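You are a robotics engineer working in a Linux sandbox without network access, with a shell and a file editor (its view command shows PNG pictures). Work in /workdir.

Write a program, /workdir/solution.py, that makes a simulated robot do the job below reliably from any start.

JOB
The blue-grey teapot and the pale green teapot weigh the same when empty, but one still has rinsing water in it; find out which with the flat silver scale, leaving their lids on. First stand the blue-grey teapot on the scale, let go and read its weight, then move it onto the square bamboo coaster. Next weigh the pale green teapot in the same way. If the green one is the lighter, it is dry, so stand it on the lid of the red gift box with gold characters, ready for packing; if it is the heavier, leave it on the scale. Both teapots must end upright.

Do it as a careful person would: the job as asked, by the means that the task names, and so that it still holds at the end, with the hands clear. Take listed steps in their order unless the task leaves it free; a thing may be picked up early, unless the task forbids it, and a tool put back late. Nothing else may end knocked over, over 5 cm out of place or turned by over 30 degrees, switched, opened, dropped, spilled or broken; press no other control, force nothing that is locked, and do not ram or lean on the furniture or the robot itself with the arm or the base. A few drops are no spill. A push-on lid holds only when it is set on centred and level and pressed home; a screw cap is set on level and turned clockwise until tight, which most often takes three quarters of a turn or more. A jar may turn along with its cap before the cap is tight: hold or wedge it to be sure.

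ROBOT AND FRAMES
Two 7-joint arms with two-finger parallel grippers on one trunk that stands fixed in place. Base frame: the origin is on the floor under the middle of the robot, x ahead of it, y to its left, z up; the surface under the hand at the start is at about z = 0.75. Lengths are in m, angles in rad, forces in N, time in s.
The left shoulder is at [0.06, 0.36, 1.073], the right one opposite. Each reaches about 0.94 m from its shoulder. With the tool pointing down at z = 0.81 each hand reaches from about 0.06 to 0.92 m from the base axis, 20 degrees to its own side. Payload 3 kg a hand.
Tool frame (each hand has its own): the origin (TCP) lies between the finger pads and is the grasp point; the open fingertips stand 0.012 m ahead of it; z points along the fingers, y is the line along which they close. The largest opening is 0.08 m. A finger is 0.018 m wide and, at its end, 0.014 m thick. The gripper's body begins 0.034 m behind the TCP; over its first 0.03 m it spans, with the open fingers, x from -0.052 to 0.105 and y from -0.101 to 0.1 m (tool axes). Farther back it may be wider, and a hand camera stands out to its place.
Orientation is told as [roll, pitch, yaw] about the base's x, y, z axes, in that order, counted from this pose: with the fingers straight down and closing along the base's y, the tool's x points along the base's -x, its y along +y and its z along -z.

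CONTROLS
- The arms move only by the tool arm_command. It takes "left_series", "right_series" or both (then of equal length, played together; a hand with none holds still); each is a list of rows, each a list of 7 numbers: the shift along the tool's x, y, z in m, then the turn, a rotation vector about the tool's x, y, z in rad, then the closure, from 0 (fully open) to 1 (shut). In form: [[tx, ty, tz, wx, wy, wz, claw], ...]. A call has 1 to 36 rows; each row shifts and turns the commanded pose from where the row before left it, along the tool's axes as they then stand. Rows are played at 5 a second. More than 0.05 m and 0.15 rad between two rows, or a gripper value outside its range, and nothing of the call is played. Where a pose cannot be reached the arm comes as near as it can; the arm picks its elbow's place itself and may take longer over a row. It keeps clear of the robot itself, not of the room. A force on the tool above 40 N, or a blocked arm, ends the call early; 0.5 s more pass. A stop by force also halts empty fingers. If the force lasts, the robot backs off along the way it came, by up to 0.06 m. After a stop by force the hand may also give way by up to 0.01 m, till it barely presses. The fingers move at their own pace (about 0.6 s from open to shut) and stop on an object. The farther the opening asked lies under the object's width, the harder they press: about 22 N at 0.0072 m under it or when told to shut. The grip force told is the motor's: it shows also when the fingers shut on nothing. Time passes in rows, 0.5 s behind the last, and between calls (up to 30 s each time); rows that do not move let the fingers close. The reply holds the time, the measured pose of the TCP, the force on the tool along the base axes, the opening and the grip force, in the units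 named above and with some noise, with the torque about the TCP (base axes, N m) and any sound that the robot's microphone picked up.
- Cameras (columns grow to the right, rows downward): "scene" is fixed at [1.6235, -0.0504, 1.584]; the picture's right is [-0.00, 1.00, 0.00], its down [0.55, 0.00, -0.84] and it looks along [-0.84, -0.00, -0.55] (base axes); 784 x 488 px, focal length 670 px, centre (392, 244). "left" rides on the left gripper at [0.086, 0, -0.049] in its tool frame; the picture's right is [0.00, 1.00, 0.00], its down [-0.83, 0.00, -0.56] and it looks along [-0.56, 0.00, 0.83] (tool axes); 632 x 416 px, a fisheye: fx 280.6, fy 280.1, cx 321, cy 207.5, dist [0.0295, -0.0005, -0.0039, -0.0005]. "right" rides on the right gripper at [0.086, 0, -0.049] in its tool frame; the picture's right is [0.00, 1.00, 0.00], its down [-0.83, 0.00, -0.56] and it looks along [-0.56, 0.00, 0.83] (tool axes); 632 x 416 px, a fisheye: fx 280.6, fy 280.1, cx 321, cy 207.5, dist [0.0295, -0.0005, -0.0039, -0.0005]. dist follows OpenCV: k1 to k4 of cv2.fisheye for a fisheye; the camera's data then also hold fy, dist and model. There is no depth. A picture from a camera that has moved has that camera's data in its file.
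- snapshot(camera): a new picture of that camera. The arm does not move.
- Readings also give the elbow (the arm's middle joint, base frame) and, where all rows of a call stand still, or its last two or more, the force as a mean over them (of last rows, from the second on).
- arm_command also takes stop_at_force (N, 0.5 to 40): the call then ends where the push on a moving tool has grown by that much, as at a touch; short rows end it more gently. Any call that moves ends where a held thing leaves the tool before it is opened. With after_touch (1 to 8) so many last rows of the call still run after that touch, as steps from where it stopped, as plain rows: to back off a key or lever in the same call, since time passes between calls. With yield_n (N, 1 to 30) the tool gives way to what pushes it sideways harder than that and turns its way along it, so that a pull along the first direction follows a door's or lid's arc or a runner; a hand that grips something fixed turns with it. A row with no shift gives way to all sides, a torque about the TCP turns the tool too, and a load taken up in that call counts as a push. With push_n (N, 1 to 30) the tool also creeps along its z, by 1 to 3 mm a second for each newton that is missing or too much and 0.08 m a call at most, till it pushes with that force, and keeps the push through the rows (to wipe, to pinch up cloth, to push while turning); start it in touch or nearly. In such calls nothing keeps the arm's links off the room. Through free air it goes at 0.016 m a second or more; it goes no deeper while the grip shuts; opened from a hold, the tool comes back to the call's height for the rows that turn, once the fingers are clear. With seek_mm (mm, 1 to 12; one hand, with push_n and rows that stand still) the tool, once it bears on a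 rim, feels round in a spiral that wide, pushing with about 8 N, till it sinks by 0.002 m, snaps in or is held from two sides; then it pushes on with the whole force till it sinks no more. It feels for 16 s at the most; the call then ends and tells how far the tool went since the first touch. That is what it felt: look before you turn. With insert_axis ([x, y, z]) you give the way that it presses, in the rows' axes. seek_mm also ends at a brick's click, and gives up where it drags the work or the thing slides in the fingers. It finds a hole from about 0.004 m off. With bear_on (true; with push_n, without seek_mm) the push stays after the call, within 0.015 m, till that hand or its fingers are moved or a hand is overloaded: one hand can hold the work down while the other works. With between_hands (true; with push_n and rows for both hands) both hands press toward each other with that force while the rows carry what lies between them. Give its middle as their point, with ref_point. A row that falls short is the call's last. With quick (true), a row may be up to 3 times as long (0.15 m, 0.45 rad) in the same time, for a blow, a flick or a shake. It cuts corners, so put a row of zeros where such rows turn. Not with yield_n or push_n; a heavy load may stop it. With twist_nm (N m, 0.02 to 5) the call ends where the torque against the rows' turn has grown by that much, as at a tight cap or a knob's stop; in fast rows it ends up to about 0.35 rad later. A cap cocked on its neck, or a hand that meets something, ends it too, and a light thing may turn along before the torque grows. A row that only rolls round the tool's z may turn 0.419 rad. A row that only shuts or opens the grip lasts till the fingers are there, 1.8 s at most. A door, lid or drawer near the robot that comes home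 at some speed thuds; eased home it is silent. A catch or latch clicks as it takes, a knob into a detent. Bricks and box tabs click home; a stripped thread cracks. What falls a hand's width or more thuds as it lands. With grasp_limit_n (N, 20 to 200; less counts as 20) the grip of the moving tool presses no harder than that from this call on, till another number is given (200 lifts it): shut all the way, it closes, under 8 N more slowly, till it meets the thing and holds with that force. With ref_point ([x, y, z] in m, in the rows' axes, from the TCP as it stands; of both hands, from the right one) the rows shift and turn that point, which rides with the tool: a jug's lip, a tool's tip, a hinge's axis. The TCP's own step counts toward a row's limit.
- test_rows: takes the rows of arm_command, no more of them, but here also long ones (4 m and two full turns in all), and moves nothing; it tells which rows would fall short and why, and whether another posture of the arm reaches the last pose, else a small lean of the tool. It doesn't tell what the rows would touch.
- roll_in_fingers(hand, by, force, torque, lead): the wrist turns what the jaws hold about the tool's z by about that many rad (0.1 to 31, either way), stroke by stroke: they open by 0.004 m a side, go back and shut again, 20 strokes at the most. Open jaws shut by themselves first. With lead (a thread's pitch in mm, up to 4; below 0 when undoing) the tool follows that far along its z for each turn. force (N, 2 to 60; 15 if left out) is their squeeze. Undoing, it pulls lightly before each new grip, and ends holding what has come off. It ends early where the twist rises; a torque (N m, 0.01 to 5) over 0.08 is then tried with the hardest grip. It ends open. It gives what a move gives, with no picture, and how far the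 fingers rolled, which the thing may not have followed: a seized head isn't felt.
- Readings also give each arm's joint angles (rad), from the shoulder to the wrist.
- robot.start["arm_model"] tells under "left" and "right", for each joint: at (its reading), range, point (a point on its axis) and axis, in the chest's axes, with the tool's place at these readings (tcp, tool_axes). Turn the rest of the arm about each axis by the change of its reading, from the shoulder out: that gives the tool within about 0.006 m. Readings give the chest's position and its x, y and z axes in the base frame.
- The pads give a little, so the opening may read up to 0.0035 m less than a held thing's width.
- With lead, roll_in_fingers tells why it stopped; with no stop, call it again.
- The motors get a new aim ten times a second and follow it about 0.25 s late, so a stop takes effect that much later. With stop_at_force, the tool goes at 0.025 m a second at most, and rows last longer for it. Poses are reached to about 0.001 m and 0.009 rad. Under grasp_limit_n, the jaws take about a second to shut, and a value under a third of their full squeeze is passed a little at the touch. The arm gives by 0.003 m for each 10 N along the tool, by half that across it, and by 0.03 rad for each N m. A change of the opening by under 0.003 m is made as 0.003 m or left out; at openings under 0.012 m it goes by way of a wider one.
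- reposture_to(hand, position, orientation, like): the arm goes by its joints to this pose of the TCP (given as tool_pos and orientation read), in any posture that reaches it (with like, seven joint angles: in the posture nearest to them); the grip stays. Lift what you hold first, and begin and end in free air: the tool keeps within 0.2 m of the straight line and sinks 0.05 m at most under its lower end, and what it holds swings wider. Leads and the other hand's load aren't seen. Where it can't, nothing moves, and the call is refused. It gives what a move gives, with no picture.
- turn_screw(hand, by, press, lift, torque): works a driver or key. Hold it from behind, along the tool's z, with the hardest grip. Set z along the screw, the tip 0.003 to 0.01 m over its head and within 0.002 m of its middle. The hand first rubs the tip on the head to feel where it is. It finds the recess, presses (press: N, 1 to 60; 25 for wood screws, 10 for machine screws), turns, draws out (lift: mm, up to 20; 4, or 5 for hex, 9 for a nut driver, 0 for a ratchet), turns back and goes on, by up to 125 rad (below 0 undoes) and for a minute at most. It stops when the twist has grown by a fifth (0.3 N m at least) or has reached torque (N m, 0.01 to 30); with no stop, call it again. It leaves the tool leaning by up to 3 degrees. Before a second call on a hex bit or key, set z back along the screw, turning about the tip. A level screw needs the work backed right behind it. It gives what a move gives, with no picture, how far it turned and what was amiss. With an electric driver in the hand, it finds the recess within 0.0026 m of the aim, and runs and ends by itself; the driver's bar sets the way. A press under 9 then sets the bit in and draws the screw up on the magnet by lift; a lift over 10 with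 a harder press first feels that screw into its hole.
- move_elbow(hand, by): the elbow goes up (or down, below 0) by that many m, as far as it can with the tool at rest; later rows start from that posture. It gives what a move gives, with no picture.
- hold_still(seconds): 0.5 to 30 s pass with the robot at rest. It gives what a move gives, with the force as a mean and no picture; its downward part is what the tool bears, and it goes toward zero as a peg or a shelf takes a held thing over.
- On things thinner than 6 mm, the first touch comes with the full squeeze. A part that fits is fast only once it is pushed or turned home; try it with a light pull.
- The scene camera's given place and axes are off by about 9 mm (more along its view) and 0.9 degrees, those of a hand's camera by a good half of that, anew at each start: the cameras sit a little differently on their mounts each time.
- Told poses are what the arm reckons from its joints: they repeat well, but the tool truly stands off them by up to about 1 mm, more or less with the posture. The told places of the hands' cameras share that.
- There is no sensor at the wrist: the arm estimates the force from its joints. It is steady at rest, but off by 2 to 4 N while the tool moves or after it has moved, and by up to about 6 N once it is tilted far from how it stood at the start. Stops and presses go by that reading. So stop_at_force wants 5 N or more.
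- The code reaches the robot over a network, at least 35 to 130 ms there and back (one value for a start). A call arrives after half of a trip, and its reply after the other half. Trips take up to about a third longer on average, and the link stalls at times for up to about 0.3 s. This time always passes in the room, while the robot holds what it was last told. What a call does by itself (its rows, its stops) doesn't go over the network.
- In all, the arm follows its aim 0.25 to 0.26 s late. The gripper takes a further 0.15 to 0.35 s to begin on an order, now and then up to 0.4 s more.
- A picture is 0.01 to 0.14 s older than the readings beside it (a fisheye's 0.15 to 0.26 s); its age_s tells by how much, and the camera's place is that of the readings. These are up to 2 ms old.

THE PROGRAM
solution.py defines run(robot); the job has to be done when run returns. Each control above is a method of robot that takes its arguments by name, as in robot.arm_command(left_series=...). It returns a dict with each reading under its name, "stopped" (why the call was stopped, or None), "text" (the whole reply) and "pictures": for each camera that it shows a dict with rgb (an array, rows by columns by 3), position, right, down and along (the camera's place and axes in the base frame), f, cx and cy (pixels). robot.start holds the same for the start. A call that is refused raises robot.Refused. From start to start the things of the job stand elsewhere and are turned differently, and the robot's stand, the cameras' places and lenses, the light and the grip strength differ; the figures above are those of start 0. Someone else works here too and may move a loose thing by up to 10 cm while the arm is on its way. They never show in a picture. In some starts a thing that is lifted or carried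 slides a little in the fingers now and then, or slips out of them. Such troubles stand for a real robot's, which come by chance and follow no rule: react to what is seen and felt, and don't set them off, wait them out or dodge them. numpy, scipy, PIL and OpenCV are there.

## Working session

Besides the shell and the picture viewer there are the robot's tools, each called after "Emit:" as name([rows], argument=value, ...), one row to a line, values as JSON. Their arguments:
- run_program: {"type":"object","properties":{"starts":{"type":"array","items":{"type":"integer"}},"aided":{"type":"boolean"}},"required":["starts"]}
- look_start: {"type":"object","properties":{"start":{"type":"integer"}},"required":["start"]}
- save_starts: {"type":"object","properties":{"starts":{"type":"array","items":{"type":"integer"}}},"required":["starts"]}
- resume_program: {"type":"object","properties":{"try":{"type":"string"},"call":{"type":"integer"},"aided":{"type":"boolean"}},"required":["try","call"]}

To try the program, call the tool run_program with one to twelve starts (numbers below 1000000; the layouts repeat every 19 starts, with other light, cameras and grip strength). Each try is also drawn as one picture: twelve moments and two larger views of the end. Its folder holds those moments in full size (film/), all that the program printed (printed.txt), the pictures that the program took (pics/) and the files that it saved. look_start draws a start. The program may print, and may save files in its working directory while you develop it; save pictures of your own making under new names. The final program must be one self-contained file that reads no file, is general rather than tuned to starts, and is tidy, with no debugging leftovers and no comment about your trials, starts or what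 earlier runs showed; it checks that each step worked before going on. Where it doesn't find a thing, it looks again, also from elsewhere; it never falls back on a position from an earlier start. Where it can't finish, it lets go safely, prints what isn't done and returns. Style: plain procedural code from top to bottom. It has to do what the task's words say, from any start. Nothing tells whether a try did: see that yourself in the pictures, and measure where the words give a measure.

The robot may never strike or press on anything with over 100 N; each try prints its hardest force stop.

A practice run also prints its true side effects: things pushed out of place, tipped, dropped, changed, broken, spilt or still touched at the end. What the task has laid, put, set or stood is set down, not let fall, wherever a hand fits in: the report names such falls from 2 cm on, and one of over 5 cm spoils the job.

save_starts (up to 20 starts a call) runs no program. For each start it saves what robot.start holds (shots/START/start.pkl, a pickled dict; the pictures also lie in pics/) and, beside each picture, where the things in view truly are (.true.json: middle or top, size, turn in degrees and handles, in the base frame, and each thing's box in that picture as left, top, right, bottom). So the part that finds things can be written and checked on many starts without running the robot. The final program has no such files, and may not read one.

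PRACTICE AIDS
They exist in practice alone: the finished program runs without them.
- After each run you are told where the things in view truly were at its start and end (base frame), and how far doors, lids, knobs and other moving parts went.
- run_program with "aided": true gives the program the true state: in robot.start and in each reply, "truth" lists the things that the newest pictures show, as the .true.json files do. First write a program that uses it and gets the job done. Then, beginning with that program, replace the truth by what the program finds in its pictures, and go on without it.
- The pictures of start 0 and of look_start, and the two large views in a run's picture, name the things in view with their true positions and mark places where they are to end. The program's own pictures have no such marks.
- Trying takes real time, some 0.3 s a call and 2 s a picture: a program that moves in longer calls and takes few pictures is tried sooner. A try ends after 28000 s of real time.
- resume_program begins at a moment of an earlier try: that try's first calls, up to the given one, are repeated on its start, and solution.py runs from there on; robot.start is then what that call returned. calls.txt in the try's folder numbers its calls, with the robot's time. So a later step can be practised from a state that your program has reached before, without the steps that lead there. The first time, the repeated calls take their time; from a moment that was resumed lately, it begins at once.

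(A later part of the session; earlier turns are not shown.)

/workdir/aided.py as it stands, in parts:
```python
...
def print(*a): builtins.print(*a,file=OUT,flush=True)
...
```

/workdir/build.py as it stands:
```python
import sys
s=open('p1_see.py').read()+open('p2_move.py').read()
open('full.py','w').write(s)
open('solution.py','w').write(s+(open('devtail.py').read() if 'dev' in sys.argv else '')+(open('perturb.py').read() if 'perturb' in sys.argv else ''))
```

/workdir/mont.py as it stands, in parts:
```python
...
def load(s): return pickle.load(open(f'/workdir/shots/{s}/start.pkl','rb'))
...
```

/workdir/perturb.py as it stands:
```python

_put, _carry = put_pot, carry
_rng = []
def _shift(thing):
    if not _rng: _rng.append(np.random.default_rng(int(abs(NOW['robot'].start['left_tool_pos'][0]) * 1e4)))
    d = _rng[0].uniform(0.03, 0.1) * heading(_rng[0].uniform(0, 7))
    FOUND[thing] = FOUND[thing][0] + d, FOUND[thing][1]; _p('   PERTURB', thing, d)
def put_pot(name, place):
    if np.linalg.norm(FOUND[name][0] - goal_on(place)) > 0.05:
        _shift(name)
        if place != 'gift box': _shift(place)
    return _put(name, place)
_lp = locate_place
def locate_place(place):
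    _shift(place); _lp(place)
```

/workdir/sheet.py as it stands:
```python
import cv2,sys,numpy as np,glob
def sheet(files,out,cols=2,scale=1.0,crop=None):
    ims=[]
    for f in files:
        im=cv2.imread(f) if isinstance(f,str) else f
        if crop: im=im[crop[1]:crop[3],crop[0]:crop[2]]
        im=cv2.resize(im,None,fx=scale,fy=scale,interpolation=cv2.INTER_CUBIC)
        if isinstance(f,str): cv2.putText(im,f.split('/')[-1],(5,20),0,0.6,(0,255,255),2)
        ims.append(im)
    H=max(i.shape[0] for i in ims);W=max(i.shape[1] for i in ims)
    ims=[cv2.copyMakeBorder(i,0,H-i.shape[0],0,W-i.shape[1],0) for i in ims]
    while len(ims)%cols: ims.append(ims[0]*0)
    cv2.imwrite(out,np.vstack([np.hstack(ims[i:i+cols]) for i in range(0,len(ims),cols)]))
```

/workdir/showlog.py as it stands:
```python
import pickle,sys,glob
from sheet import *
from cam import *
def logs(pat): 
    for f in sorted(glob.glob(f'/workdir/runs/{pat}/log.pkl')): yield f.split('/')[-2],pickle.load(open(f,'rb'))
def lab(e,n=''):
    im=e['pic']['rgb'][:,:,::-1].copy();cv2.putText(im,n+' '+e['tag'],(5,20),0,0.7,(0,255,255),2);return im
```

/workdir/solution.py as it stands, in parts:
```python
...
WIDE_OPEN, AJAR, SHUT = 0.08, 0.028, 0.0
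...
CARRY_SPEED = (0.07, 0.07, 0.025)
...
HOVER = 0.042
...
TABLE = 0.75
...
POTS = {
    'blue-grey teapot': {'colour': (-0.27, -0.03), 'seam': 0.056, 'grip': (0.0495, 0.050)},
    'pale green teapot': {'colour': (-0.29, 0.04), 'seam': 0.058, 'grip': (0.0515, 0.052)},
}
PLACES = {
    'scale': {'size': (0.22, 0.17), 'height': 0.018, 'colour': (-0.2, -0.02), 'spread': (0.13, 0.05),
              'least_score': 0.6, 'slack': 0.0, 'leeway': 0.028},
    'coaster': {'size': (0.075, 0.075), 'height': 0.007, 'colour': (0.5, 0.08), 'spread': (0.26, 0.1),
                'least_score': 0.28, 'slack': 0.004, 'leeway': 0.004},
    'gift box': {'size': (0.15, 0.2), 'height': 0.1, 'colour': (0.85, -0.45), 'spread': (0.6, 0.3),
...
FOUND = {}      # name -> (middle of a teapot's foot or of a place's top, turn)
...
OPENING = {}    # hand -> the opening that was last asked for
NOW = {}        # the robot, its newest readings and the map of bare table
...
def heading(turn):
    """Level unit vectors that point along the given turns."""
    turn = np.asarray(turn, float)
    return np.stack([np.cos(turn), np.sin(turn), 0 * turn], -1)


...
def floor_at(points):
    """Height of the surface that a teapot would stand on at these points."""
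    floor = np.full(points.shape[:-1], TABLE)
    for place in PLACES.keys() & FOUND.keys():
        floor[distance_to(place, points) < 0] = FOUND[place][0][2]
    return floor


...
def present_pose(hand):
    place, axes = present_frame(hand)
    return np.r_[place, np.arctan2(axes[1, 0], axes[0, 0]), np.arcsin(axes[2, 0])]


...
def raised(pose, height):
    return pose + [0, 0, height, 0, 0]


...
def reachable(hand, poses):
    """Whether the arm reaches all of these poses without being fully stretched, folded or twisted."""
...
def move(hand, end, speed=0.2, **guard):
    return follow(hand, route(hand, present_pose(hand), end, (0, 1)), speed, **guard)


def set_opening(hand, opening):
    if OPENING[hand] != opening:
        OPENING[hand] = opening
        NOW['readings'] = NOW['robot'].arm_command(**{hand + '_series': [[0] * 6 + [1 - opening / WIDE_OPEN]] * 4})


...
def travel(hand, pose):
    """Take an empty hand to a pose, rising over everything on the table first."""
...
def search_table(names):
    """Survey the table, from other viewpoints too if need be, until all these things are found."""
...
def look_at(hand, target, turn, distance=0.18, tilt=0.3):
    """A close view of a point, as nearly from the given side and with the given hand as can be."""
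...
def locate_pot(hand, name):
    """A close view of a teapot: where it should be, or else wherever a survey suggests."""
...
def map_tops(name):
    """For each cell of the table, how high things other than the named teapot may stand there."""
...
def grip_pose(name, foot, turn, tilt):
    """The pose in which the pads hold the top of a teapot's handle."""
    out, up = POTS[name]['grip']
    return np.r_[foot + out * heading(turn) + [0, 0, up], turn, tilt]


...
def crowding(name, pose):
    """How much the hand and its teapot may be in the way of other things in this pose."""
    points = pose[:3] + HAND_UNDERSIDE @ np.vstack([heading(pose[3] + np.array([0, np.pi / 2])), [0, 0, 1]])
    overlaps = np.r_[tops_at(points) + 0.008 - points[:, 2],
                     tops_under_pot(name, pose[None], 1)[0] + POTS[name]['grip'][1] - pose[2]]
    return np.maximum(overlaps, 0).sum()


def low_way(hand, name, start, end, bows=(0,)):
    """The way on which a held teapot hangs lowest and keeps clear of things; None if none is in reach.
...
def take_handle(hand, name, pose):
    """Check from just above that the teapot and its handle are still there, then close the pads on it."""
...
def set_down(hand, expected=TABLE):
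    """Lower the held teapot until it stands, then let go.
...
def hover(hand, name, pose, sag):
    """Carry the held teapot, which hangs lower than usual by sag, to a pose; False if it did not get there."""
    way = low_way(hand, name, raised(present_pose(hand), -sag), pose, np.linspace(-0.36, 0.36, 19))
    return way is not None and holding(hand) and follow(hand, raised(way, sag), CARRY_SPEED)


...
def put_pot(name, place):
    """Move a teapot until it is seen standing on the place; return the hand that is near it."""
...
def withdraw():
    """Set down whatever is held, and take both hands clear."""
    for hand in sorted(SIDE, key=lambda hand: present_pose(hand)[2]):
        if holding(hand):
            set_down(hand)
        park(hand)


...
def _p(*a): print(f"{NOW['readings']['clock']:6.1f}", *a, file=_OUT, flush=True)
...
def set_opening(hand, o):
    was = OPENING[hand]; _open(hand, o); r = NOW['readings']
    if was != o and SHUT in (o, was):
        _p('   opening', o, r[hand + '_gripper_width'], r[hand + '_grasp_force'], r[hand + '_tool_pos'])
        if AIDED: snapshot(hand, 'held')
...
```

View /workdir/runs/018_start102/film.png

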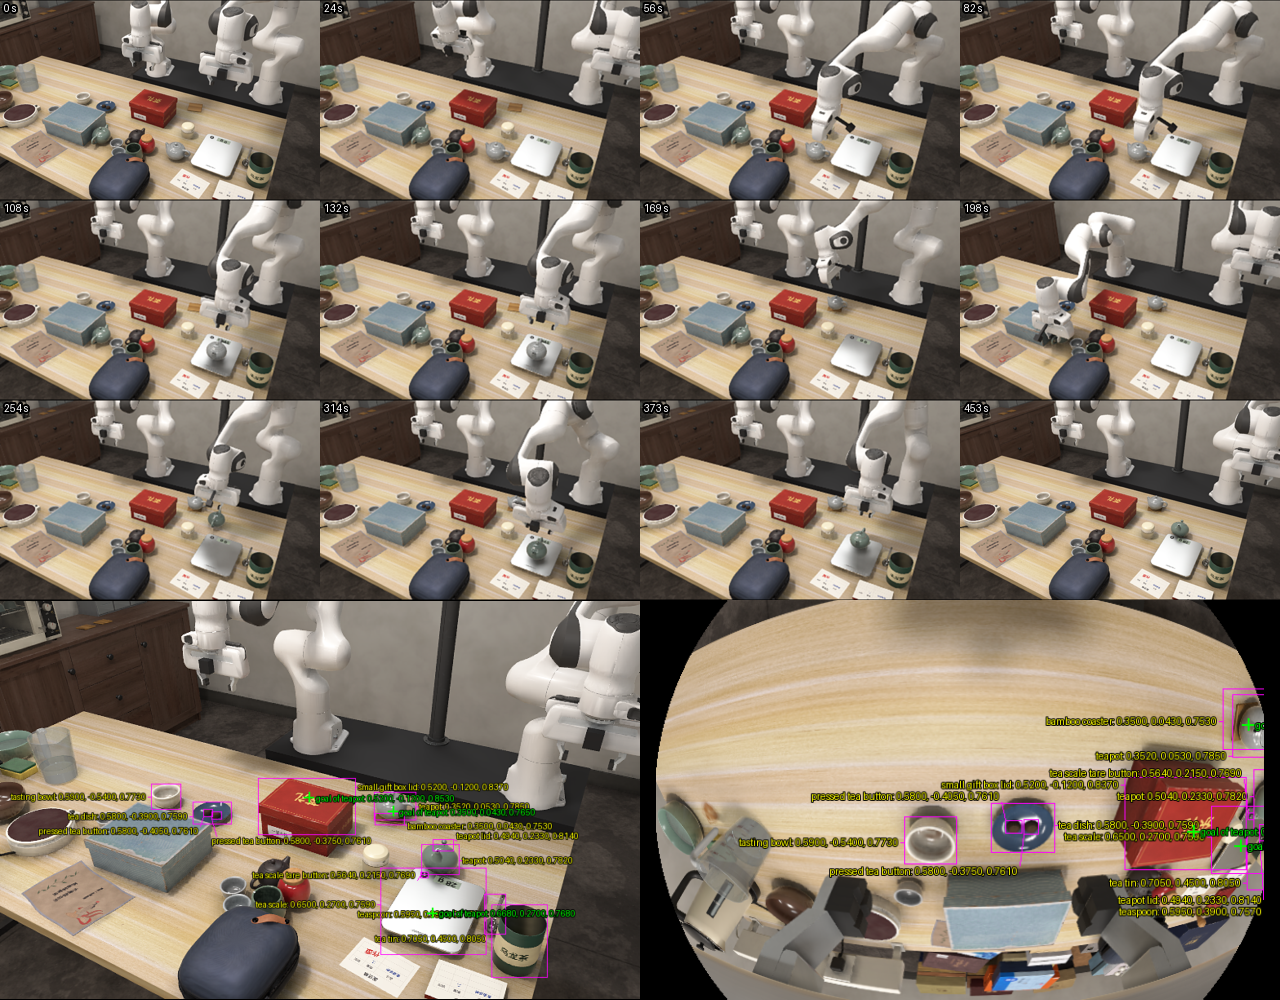

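```bash
cd /workdir && cat > t.py <<'E'
import pickle,cv2,numpy as np,sys
L=pickle.load(open(sys.argv[1]+'/log.pkl','rb'))
lo,hi=float(sys.argv[2]),float(sys.argv[3])
ims=[]
for e in L:
    if lo<=e['r']['clock']<=hi:
        im=e['pic']['rgb'][...,::-1].copy()
        cv2.putText(im,f"{e['r']['clock']:.0f} {e['tag']}",(5,20),0,.7,(0,255,255),2)
        ims.append(im)
ims=ims[:6]
while len(ims)%2: ims.append(0*ims[0])
cv2.imwrite('v/a.png',np.vstack([np.hstack(ims[i:i+2]) for i in range(0,len(ims),2)]))
E
python t.py runs/018_start102 365 409
```

```text
(no output)
```

View /workdir/v/a.png

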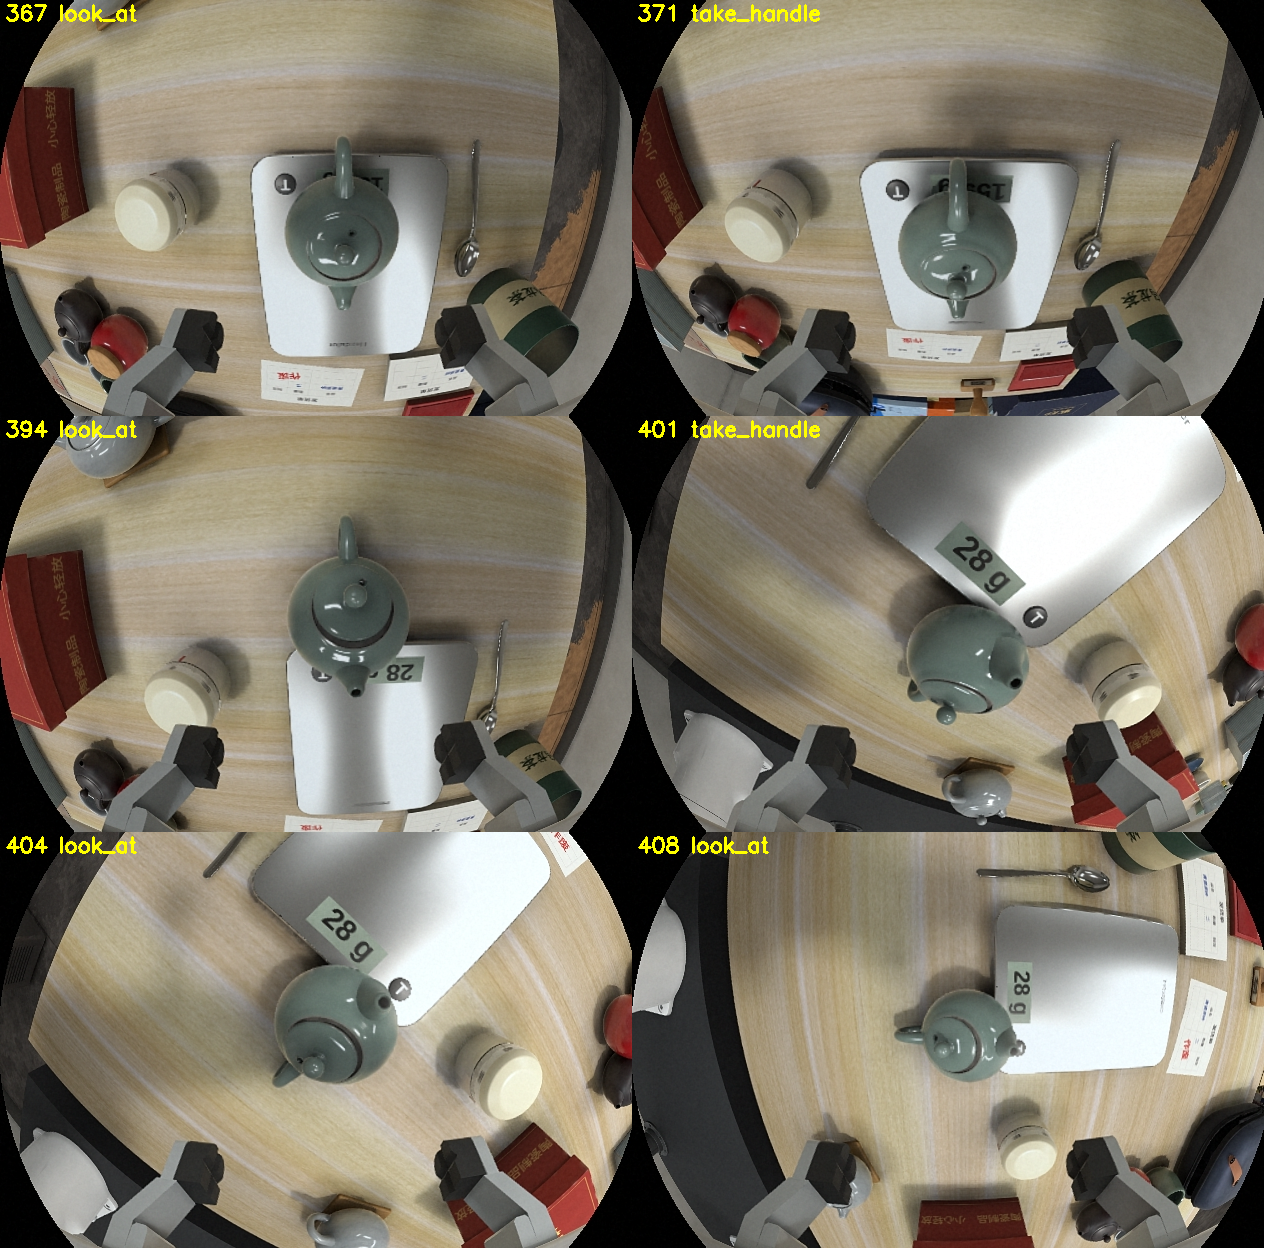

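```bash
cd /workdir
for f in runs/01[3-8]*/out.txt; do grep -H -A12 "left the tool" $f | grep -E "left the tool|find_pot" | cut -c1-175 | sed 's/runs\///; s/out.txt//; s/F \[.*stopped/stopped/' ; done | cut -c1-150; grep -c "> carry" runs/01[3-8]*/out.txt | awk -F: '{s+=$2} END{print s}'; grep -n "" runs/018_start102/calls.txt | awk '{print}' | sed -n 205,222p | cut -c1-160
```

```text
013_start20/: 119.1    move left [0.6171 0.2198 0.9372] at [0.6176, 0.2202, 0.8489] w 0.0 stopped in row 8 (left hand): the held thing left the 
013_start20/- 129.2    find_pot (view:left blue-grey teapot [0.6671 0.22   0.768 ] 0.130) -> ([0.6536 0.216  0.768 ] 0.537)
015_start38/: 111.4    move left [0.6183 0.2178 0.9375] at [0.6182, 0.218, 0.845] w 0.0 stopped in row 7 (left hand): the held thing left the to
015_start38/- 120.8    find_pot (view:left blue-grey teapot [0.6677 0.2181 0.768 ] 0.130) -> ([0.6617 0.2171 0.768 ] 0.652)
015_start38/: 192.7    move right [ 0.8498 -0.29    0.9375] at [0.8506, -0.2895, 0.846] w 0.0 stopped in row 11 (right hand): the held thing le
015_start38/- 202.4    find_pot (view:right pale green teapot [ 0.799  -0.2913  0.75  ] 0.130) -> ([ 0.82   -0.2893  0.75  ] 0.317)
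015_start49/: 162.9    move right [ 0.8504 -0.2865  0.9368] at [0.8508, -0.2873, 0.8432] w 0.0 stopped in row 11 (right hand): the held thing le
015_start49/- 172.3    find_pot (view:right pale green teapot [ 0.7994 -0.29    0.75  ] 0.130) -> ([ 0.8139 -0.2885  0.75  ] 0.301)
015_start52/: 115.7    move left [0.6176 0.2187 0.8607] at [0.6176, 0.2193, 0.8557] w 0.0 stopped in row 10 (left hand): the held thing left the
015_start52/- 125.6    find_pot (view:left blue-grey teapot [0.667  0.2205 0.768 ] 0.130) -> ([0.653  0.2195 0.768 ] 0.521)
015_start52/- 135.9    find_pot (view:right blue-grey teapot [0.653  0.2195 0.768 ] 0.130) -> ([0.6525 0.2195 0.768 ] 0.466)
015_start52/: 152.6    move right [0.602  0.2173 0.8617] at [0.6024, 0.2168, 0.8453] w 0.0 stopped in row 8 (right hand): the held thing left th
015_start52/- 162.3    find_pot (view:right blue-grey teapot [0.6518 0.2194 0.768 ] 0.130) -> ([0.6458 0.2189 0.768 ] 0.508)
015_start52/- 172.7    find_pot (view:left blue-grey teapot [0.6458 0.2189 0.768 ] 0.130) -> ([0.6468 0.2194 0.768 ] 0.595)
015_start52/: 190.7    move left [0.5976 0.2163 0.9366] at [0.5981, 0.2157, 0.8687] w 0.0 stopped in row 12 (left hand): the held thing left the
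015_start52/- 200.3    find_pot (view:left blue-grey teapot [0.6474 0.2192 0.768 ] 0.130) -> ([0.6174 0.2162 0.768 ] 0.679)
015_start52/: 246.1    move left [0.5876 0.2157 0.9367] at [0.5875, 0.2152, 0.911] w 0.0 stopped in row 21 (left hand): the held thing left the 
015_start52/- 254.0    find_pot (view:left blue-grey teapot [0.6368 0.218  0.768 ] 0.130) -> ([0.6708 0.1965 0.768 ] 0.122)
015_start52/- 258.4    find_pot (view:left blue-grey teapot [0.6368 0.218  0.768 ] 0.130) -> ([0.6753 0.1875 0.768 ] 0.148)
015_start52/- 293.5    find_pot (view:left blue-grey teapot [0.435  0.3125 0.75  ] 0.130) -> ([0.436  0.3155 0.75  ] 0.161)
015_start52/- 301.5    find_pot (view:left blue-grey teapot [0.81 0.31 0.75] 0.130) -> ([0.835 0.22  0.75 ] 0.111)
015_start52/- 307.9    find_pot (view:left blue-grey teapot [0.8275 0.1975 0.75  ] 0.130) -> ([0.708  0.1825 0.768 ] 0.130)
016_start38/:  62.3    move left [0.618  0.22   0.8601] at [0.7144, 0.1226, 0.8385] w 0.0 stopped in row 12 (left hand): the held thing left the
016_start38/-  72.0    find_pot (view:left blue-grey teapot [0.722  0.0738 0.75  ] 0.130) -> ([0.731  0.0788 0.75  ] 0.458)
018_start101/: 121.0    move left [0.341  0.2179 0.8485] at [0.5778, 0.2849, 0.8388] w 0.0 stopped in row 9 (left hand): the held thing left the
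018_start101/- 130.5    find_pot (view:left blue-grey teapot [0.6254 0.2721 0.768 ] 0.130) -> ([0.6524 0.2706 0.768 ] 0.570)
018_start101/- 134.0    find_pot (view:left blue-grey teapot [0.6524 0.2706 0.768 ] 0.005) -> ([0.6524 0.2711 0.768 ] 0.441)
018_start101/: 147.8    move left [0.341  0.2179 0.8488] at [0.5356, 0.2966, 0.8389] w 0.0 stopped in row 11 (left hand): the held thing left th
018_start101/- 157.2    find_pot (view:left blue-grey teapot [0.577  0.2697 0.768 ] 0.130) -> ([0.6035 0.2777 0.768 ] 0.542)
018_start101/- 160.8    find_pot (view:left blue-grey teapot [0.6035 0.2777 0.768 ] 0.005) -> ([0.604  0.2772 0.768 ] 0.411)
018_start102/:  66.9    move left [0.618  0.2695 0.8597] at [0.7296, 0.1585, 0.8288] w 0.0 stopped in row 8 (left hand): the held thing left t
018_start102/-  76.3    find_pot (view:left blue-grey teapot [0.7291 0.109  0.75  ] 0.130) -> ([0.7291 0.1165 0.75  ] 0.663)
018_start102/-  79.8    find_pot (view:left blue-grey teapot [0.7291 0.1165 0.75  ] 0.005) -> ([0.7291 0.1175 0.75  ] 0.623)
018_start102/: 330.4    move left [ 0.4685 -0.12    0.9443] at [0.602, 0.2676, 0.8388] w 0.0 stopped in row 7 (left hand): the held thing left t
018_start102/- 340.0    find_pot (view:left pale green teapot [0.6536 0.2678 0.768 ] 0.130) -> ([0.6606 0.2693 0.768 ] 0.644)
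018_start102/- 343.5    find_pot (view:left pale green teapot [0.6606 0.2693 0.768 ] 0.005) -> ([0.6601 0.2693 0.768 ] 0.500)
018_start102/: 357.7    move left [ 0.4685 -0.12    0.9449] at [0.5185, 0.2477, 0.8398] w 0.0 stopped in row 13 (left hand): the held thing left
018_start102/- 367.1    find_pot (view:left pale green teapot [0.57   0.2475 0.768 ] 0.130) -> ([0.596  0.2585 0.768 ] 0.498)
018_start102/- 370.6    find_pot (view:left pale green teapot [0.596  0.2585 0.768 ] 0.005) -> ([0.596  0.2585 0.768 ] 0.435)
018_start102/: 384.8    move left [ 0.4685 -0.12    0.9443] at [0.4638, 0.2167, 0.8393] w 0.0 stopped in row 12 (left hand): the held thing left 
018_start102/- 394.4    find_pot (view:left pale green teapot [0.5154 0.2167 0.75  ] 0.130) -> ([0.5024 0.2337 0.75  ] 0.280)
018_start102/- 401.2    find_pot (view:left pale green teapot [0.5024 0.2337 0.75  ] 0.005) -> ([0.4829 0.2332 0.75  ] 0.106)
018_start102/- 404.1    find_pot (view:left pale green teapot [0.5024 0.2337 0.75  ] 0.130) -> ([0.4944 0.2302 0.75  ] 0.236)
018_start102/- 408.4    find_pot (view:left pale green teapot [0.5024 0.2337 0.75  ] 0.130) -> ([0.4979 0.2297 0.75  ] 0.288)
181
205:205 404.1 s hold_still
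206:206 404.2 s snapshot
207:207 407.3 s arm_command
208:208 408.4 s hold_still
209:209 408.4 s snapshot
210:210 412.1 s arm_command
211:211 413.2 s hold_still
212:212 413.3 s snapshot
213:213 415.1 s arm_command
214:214 416.2 s hold_still
215:215 416.3 s snapshot
216:216 418.6 s arm_command
217:217 419.7 s hold_still
218:218 419.8 s snapshot
219:219 421.6 s arm_command
220:220 422.7 s hold_still
221:221 422.8 s snapshot
222:222 425.9 s arm_command
```

```bash
cd /workdir && cat off.py cache.py; cat evh2.py | head -50
```

```text
import importlib,sys,time,pickle,glob,numpy as np,cv2
from sheet import sheet
from showlog import logs
import p1_see as S
np.set_printoptions(precision=3,suppress=True,linewidth=220)
def truth_pot(T,n):
    t=T[n];a=np.radians(t['yaw']+180);c=np.array(t['centre'])-S.heading(a)*(0.009 if n=='blue' else 0.010);c[2]=t['foot_top_z'][0];return c,a
TN={'scale':'tea scale','coaster':'bamboo coaster','gift box':'small gift box lid'}
def truth_place(T,n):
    t=T[TN[n]];return np.r_[t['centre'][:2],t['foot_top_z'][1]],np.radians(t['yaw']+90)
PN={'blue':'blue-grey teapot','green':'pale green teapot'}
def setup(L):
    S.MOUNT.clear();S.WOOD.clear();S.FOUND.clear();V=[]
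    for h in S.SIDE:
        vs=[S.make_view(h,e['pic'],e['r']) for e in L if e['cam']==h and e['tag'] in('start','survey')]
        S.MOUNT[h]=S.calibrate_mount(vs);S.WOOD[h]=S.wood_tone(vs);V+=[S.clean_view(v) for v in vs]
    T=[e for e in L if e['tag']=='survey'][-1]['T']
    return V,T
def view(e): return S.clean_view(S.make_view(e['cam'],e['pic'],e['r']))
# build per-run calibrations once
from off import *
import os
def runs(pat='01[3-9]*'):
    for n,L in logs(pat):
        f=f'runs/{n}/cal.pkl'
        if not os.path.exists(f):
            V,T=setup(L[:6]);pickle.dump((dict(S.MOUNT),dict(S.WOOD)),open(f,'wb'))
        M,W=pickle.load(open(f,'rb'));S.MOUNT.update(M);S.WOOD.update(W);S.FOUND.clear()
        yield n,L
from off import *
D=pickle.load(open('/tmp/hd.pkl','rb'))
R={}
for n,i,tag,k,f,c,a,sc,M,W,v in D:
    S.MOUNT.update(M)
    t,s=S.handle_turn([v],PN[k],f)
    er=np.degrees(S.wrap(t-a));R.setdefault((tag,k,round(f[2],2)),[]).append((er,s))
    if abs(er)>4: print(n,i,tag,k,round(er),round(s,3))
for k,r in sorted(R.items()):
    r=np.array(r);g=abs(r[:,0])<8;print(k,len(r),'bad',(~g).sum(),'sd %.1f'%r[g,0].std(),'score',np.percentile(r[g,1],[0,10,50]))
```

```bash
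cd /workdir && sed -n 190,200p runs/018_start102/calls.txt && python - <<'E'
import pickle,numpy as np
L=pickle.load(open('runs/017_start56/log.pkl','rb'))
for e in L:
    if 232<e['r']['clock']<235:
        for k in ('blue','teapot lid'): print(k,e['T'][k])
E
grep -n "carry (left pale green teapot .* gift box" runs/018_start102/out.txt
```

```text
190 374.9 s arm_command
191 377.5 s arm_command
192 379.9 s arm_command
193 381.7 s arm_command
194 384.8 s arm_command
195 387.4 s hold_still
196 389.4 s arm_command
197 391.5 s arm_command
198 393.3 s arm_command
199 394.4 s hold_still
200 394.5 s snapshot
blue {'name': 'teapot', 'centre': [0.415, -0.086, 0.84], 'size': [0.121, 0.085, 0.056], 'yaw': -1.0, 'tilt': 18, 'foot_top_z': [0.792, 0.888], 'handles': [[0.36, -0.085, 0.829]]}
teapot lid {'name': 'teapot lid', 'centre': [0.411, -0.089, 0.872], 'size': [0.047, 0.047, 0.027], 'yaw': 74.0, 'tilt': 18, 'foot_top_z': [0.849, 0.895]}
blue {'name': 'teapot', 'centre': [0.415, -0.086, 0.84], 'size': [0.121, 0.085, 0.056], 'yaw': -1.0, 'tilt': 18, 'foot_top_z': [0.792, 0.888], 'handles': [[0.36, -0.085, 0.829]]}
teapot lid {'name': 'teapot lid', 'centre': [0.411, -0.089, 0.872], 'size': [0.047, 0.047, 0.027], 'yaw': 74.0, 'tilt': 18, 'foot_top_z': [0.849, 0.895]}
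130: 313.9    plan_carry (left pale green teapot gift box) -> (left [0.6144 0.2685 0.82   3.1416 0.    ] [ 0.4685 -0.12    0.902   3.1416  0.    ] gift box)
138: 328.4 > carry (left pale green teapot [ 0.4685 -0.12    0.902   3.1416  0.    ] gift box)
146: 340.0    plan_carry (left pale green teapot gift box) -> (left [0.6091 0.2693 0.82   3.1416 0.    ] [ 0.4685 -0.12    0.902   3.1416  0.    ] gift box)
154: 354.4 > carry (left pale green teapot [ 0.4685 -0.12    0.902   3.1416  0.    ] gift box)
162: 367.1    plan_carry (left pale green teapot gift box) -> (left [0.5445 0.2585 0.82   3.1416 0.    ] [ 0.4685 -0.12    0.902   3.1416  0.    ] gift box)
170: 381.7 > carry (left pale green teapot [ 0.4685 -0.12    0.902   3.1416  0.    ] gift box)
178: 394.4    plan_carry (left pale green teapot gift box) -> (left [0.5394 0.2695 0.802  0.7679 0.    ] [ 0.5564 -0.0836  0.902   0.7854  0.    ] gift box)
185: 408.4    plan_carry (left pale green teapot gift box) -> (left [0.5446 0.2515 0.802  0.4363 0.    ] [ 0.5646 -0.0943  0.902   0.5236  0.    ] gift box)
191: 416.2    plan_carry (left pale green teapot gift box) -> (left [0.5402 0.2543 0.802  0.4538 0.    ] [ 0.5646 -0.0943  0.902   0.5236  0.    ] gift box)
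197: 422.7    plan_carry (left pale green teapot gift box) -> (left [0.5441 0.2196 0.802  6.0563 0.    ] [ 0.5697 -0.1333  0.902   6.0214  0.    ] gift box)
203: 430.0    plan_carry (left pale green teapot gift box) -> (left [0.5441 0.2426 0.802  0.1745 0.    ] [ 0.5697 -0.1067  0.902   0.2618  0.    ] gift box)
209: 436.9    plan_carry (left pale green teapot gift box) -> (left [0.5445 0.2385 0.802  0.1222 0.    ] [ 0.5715 -0.12    0.902   0.      0.    ] gift box)
215: 443.5    plan_carry (left pale green teapot gift box) -> (left [0.544 0.242 0.802 0.192 0.   ] [ 0.5697 -0.1067  0.902   0.2618  0.    ] gift box)
```

```bash
cd /workdir && cp solution.py v/sol_018.py && cat > leanexp.py <<'E'

REF = {}
def truth_pts(name):
    T = _LOG[-1]['T']; n = 'blue' if 'blue' in name else 'green'
    pot = T[n]
    lids = [t for t in NOW['truth'] if t['name'] == 'teapot lid']
    lid = min(lids, key=lambda t: np.linalg.norm(np.array(t['centre']) - pot['centre']))
    return np.array([pot['centre'], lid['centre'], pot['handles'][0]]), pot
_snap2 = snapshot
def snapshot(hand, tag=None):
    import sys
    rob = NOW['robot']; orig = rob.snapshot
    class R:
        def __getattr__(s, k): return getattr(rob, k)
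        def snapshot(s, **k):
            r = orig(**k); NOW['truth'] = r.get('truth', []); return r
    NOW['robot'] = R()
    try: v = _snap2(hand, tag or (NOW.get('tag') or 'look'))
    finally: NOW['robot'] = rob
    _LOG[-1]['truth'] = NOW['truth']
    return v
_snap3 = snapshot
def snapshot(hand, tag=None):
    if tag == 'held': return
    NOW['readings'] = NOW['robot'].hold_still(seconds=0.5)
    return _snap3(hand, tag)
def true_pose(name):
    P, pot = truth_pts(name)
    if name not in REF:
        a = np.radians(pot['yaw'] + 180); foot = np.array(pot['centre']) - heading(a) * -(-0.009 if 'blue' in name else -0.01); foot[2] = pot['foot_top_z'][0]
        REF[name] = (P - foot) @ Rotation.from_euler('z', a).as_matrix(); REF[name][:, 1] = 0
        _p('REF', name, REF[name].tolist())
    Q = REF[name]
    R = Rotation.align_vectors(P - P.mean(0), Q - Q.mean(0))[0].as_matrix()
    return P.mean(0) - R @ Q.mean(0), R, pot['tilt']
def grip_on(hand, pose):
    travel(hand, raised(pose, 0.085)); set_opening(hand, AJAR)
    move(hand, raised(pose, 0.045), 0.06)
    if not (move(hand, raised(pose, 0.012), 0.02, stop_at_force=7) and move(hand, pose, 0.008, stop_at_force=6)):
        move(hand, raised(present_pose(hand), 0.001), 0.008)
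    set_opening(hand, SHUT)
def experiment(name, rng, count):
    out, up = POTS[name]['grip']; hand = 'left'
    for k in range(count):
        NOW['tag'] = 'look'
        locate_pot(hand, name)
        foot, R, tilt = true_pose(name)
        if tilt > 3: _p('STILL TILTED', tilt); return False
        mid = FOUND['scale'][0]
        while True:
            d = rng.uniform(0.0, 0.036)
            if rng.random() < 0.65: spot = mid + [-0.11 - d, rng.uniform(-0.03, 0.06), 0]
            else: spot = mid + [rng.uniform(-0.01, 0.04) + 0.03, -0.085 - d, 0]
            turn = rng.uniform(0, 2 * np.pi)
            start = grip_pose(name, *FOUND[name], 0); end = grip_pose(name, spot, turn, 0)
            NOW['tops'] = map_tops(name)
            if reachable(hand, [start, end]) and low_way(hand, name, start, raised(end, HOVER)) is not None and crowding(name, end) < 0.05: break
        if not take_handle(hand, name, start): continue
        hover(hand, name, raised(end, HOVER), 0)
        set_down(hand, end[2])
        NOW['readings'] = NOW['robot'].hold_still(seconds=2)
        for j, swing in enumerate((0, 1.05, -1.05, 2.1, -2.1)):
            NOW['tag'] = f'lean{"b" if "blue" in name else "g"}{k}'
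            look_at(hand, np.r_[spot[:2], 0.81], turn + swing)
            foot, R, tilt = true_pose(name); _LOG[-1]['pose'] = foot, R; _LOG[-1]['guess'] = spot, turn
        NOW['tag'] = 'look'
        hd = R[:, 0]; a = np.arctan2(hd[1], hd[0]); pitch = np.arcsin(hd[2])
        _p('LEAN', name, f'd {d:.3f} spot', spot, 'foot', foot, 'axis', R[:, 2], 'tilt', tilt, f'turn {a:.2f} pitch {pitch:.2f}')
        if tilt > 50: return False
        if tilt > 3:
            pose = np.r_[foot + R @ [out, 0, up], a, pitch / 2]
            if not reachable(hand, pose): _p('UNREACH'); return False
            grip_on(hand, pose)
            down = R[:, 2] * [1, 1, 0]; down /= np.linalg.norm(down)
            seam = foot + R[:, 2] * POTS[name]['seam']
            foot = np.r_[seam[:2], TABLE] + 0.025 * down
            end = grip_pose(name, foot, a, -pitch / 2)
            move(hand, raised(end, 0.022), CARRY_SPEED)
            snapshot(hand); _p('HELD tilt', true_pose(name)[2], true_pose(name)[0])
            set_down(hand, end[2])
        FOUND[name] = np.r_[foot[:2], floor_at(foot[None])], a
    return True
def _run(robot):
    NOW.update(robot=robot, readings=robot.start, tag='survey')
    OPENING.update(left=WIDE_OPEN, right=WIDE_OPEN)
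    rng = np.random.default_rng(int(abs(robot.start['left_tool_pos'][0]) * 1e4))
    blue, green = POTS
    search_table([*PLACES, *POTS])
    if experiment(blue, rng, 6): put_pot(blue, 'coaster')
    put_pot(green, 'scale')
    experiment(green, rng, 6)
    withdraw()
E
python build.py dev && cat leanexp.py >> solution.py
```

```text
(no output)
```

Emit:
run_program(starts=[0,8], aided=true)

```text
start 0: the program crashed; ended at 757 s after 395 calls; force stops 0; side effects: green teapot lid on the floor; green teapot lid was pushed out of place; picture: runs/019_start0/film.png
truly, at the start (base frame, m): teapot middle [0.73, 0.069, 0.778], turned -90.0 degrees; tea scale pan top [0.668, 0.22, 0.768], turned -90.0 degrees; bamboo coaster middle [0.377, -0.005, 0.753], turned 27.0 degrees; teapot middle [0.808, -0.29, 0.779], turned -178.0 degrees; small gift box lid middle [0.52, -0.17, 0.837], turned -90.0 degrees; tea scale tare button middle [0.564, 0.165, 0.769], slid to -0.0 (shut 0.0, open 0.002); teapot lid middle [0.798, -0.29, 0.812], turned -18.0 degrees; worn gift box lid middle [0.793, -0.453, 0.82], turned -88.0 degrees; pressed tea button middle [0.58, -0.425, 0.761], turned -90.0 degrees; tea dish middle [0.58, -0.44, 0.759], turned -90.0 degrees; pressed tea button middle [0.58, -0.455, 0.761], turned -90.0 degrees; tea scale middle [0.65, 0.22, 0.759], turned -90.0 degrees; teaspoon middle [0.595, 0.34, 0.757], turned 0.0 degrees; clay teapot lid middle [0.731, -0.138, 0.807], turned -90.0 degrees; small gift box middle [0.52, -0.17, 0.798], turned -90.0 degrees; dial middle [0.58, 0.05, 0.798], turned to 0.0 degrees (shut 0.0, open 355.0)
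truly, at the end (base frame, m): teapot middle [0.646, 0.212, 0.796], turned 15.0 degrees; tea scale pan top [0.668, 0.22, 0.768], turned -90.0 degrees; bamboo coaster middle [0.377, -0.005, 0.753], turned 27.0 degrees; teapot middle [0.883, -0.291, 0.779], turned 167.0 degrees; small gift box lid middle [0.52, -0.17, 0.837], turned -90.0 degrees; worn gift box lid middle [0.793, -0.453, 0.82], turned -88.0 degrees; worn gift box middle [0.793, -0.453, 0.789], turned -88.0 degrees; tea cloth middle [0.981, -0.514, 0.751], its own corners [[0.92, -0.392, 0.751], [0.886, -0.606, 0.751], [1.036, -0.632, 0.751], [1.07, -0.418, 0.752]], 100% lying open; tea cup middle [0.75, -0.65, 0.767], turned -90.0 degrees; turntable plate middle [0.865, -0.77, 0.79], turned to -0.0 degrees (shut 0.0, open 360.0); display turntable middle [0.852, -0.77, 0.767], turned -90.0 degrees; turntable key middle [0.77, -0.77, 0.775], slid to -0.0 (shut 0.0, open 0.002); tasting bowl middle [0.59, -0.59, 0.773], turned -90.0 degrees; display turntable cord middle [0.994, -0.848, 0.766]; pressed tea button middle [0.58, -0.455, 0.761], turned -90.0 degrees; tea dish middle [0.58, -0.44, 0.759], turned -90.0 degrees
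truly, parts that move: tea scale tare button slides from 0 (shut) to 2 (open) mm: -0 at the start, -0 to -0 on the way, -0 at the end; dial turns from 0 (shut) to 355 (open) degrees: 0 at the start, 0 to 0 on the way, 0 at the end; travel case lid turns from 0 (shut) to 125 (open) degrees: 3.9 at the start, 3.9 to 3.9 on the way, 3.9 at the end; turntable plate turns from 0 (shut) to 360 (open) degrees: -0 at the start, -0 to -0 on the way, -0 at the end; turntable key slides from 0 (shut) to 2 (open) mm: -0 at the start, -0 to -0 on the way, -0 at the end
The pale green teapot slipped out of the fingers.
Traceback (most recent call last):
  File "solution.py", line 939, in run
    try: _run(robot)
         ~~~~^^^^^^^
  File "solution.py", line 1030, in _run
    put_pot(green, 'scale')
    ~~~~~~~^^^^^^^^^^^^^^^^
  File "solution.py", line 902, in g
    r = f(*a, **k)
  File "solution.py", line 813, in put_pot
    view = locate_pot(hand, name)
  File "solution.py", line 594, in locate_pot
    raise RuntimeError(f'I cannot find the {name} upright and with its lid on')
RuntimeError: I cannot find the pale green teapot upright and with its lid on

start 8: the program ran to its end; ended at 993 s after 480 calls; force stops 0; side effects: spilled 4 ml or g; something was spilt; picture: runs/019_start8/film.png
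truly, at the start (base frame, m): teapot middle [0.73, 0.019, 0.778], turned -90.0 degrees; tea scale pan top [0.668, 0.17, 0.768], turned -90.0 degrees; bamboo coaster middle [0.269, -0.04, 0.753], turned 71.0 degrees; teapot middle [0.808, -0.34, 0.779], turned -178.0 degrees; small gift box lid middle [0.52, -0.22, 0.837], turned -90.0 degrees; tea scale tare button middle [0.564, 0.115, 0.769], slid to -0.0 (shut 0.0, open 0.002); tea scale middle [0.65, 0.17, 0.759], turned -90.0 degrees; teaspoon middle [0.595, 0.29, 0.757], turned 0.0 degrees; dial middle [0.58, 0.0, 0.798], turned to 0.0 degrees (shut 0.0, open 355.0); tea tin middle [0.705, 0.35, 0.805], turned -90.0 degrees; tea timer middle [0.58, 0.0, 0.767], turned -90.0 degrees; teapot lid middle [0.73, 0.01, 0.81], turned -20.0 degrees; small gift box middle [0.52, -0.22, 0.798], turned -90.0 degrees; order pad middle [0.822, 0.29, 0.755], turned -88.0 degrees; old order slip middle [0.84, 0.125, 0.75], its own corners [[0.805, 0.195, 0.75], [0.786, 0.067, 0.75], [0.876, 0.054, 0.75], [0.894, 0.183, 0.75]], 100% lying open; clay teapot lid middle [0.731, -0.188, 0.807], turned -90.0 degrees
truly, at the end (base frame, m): teapot middle [0.278, -0.036, 0.785], turned -165.0 degrees; tea scale pan top [0.668, 0.17, 0.768], turned -90.0 degrees; bamboo coaster middle [0.269, -0.04, 0.753], turned 71.0 degrees; teapot middle [0.516, 0.153, 0.788], turned 109.0 degrees; small gift box lid middle [0.52, -0.22, 0.837], turned -90.0 degrees; pressed tea button middle [0.58, -0.475, 0.761], turned -90.0 degrees; pressed tea button middle [0.58, -0.505, 0.761], turned -90.0 degrees; tea dish middle [0.58, -0.49, 0.759], turned -90.0 degrees; tasting bowl middle [0.59, -0.64, 0.773], turned -90.0 degrees; small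 gift box middle [0.52, -0.22, 0.798], turned -90.0 degrees; teapot lid middle [0.493, 0.158, 0.812], turned -96.0 degrees; teaspoon middle [0.595, 0.29, 0.757], turned 0.0 degrees; tea tin middle [0.705, 0.35, 0.805], turned -90.0 degrees
truly, parts that move: tea scale tare button slides from 0 (shut) to 2 (open) mm: -0 at the start, -0 to -0 on the way, -0 at the end; dial turns from 0 (shut) to 355 (open) degrees: 0 at the start, 0 to 0.2 on the way, 0.2 at the end; travel case lid turns from 0 (shut) to 125 (open) degrees: 3.9 at the start, 3.9 to 3.9 on the way, 3.9 at the end
The blue-grey teapot slipped out of the fingers.
```

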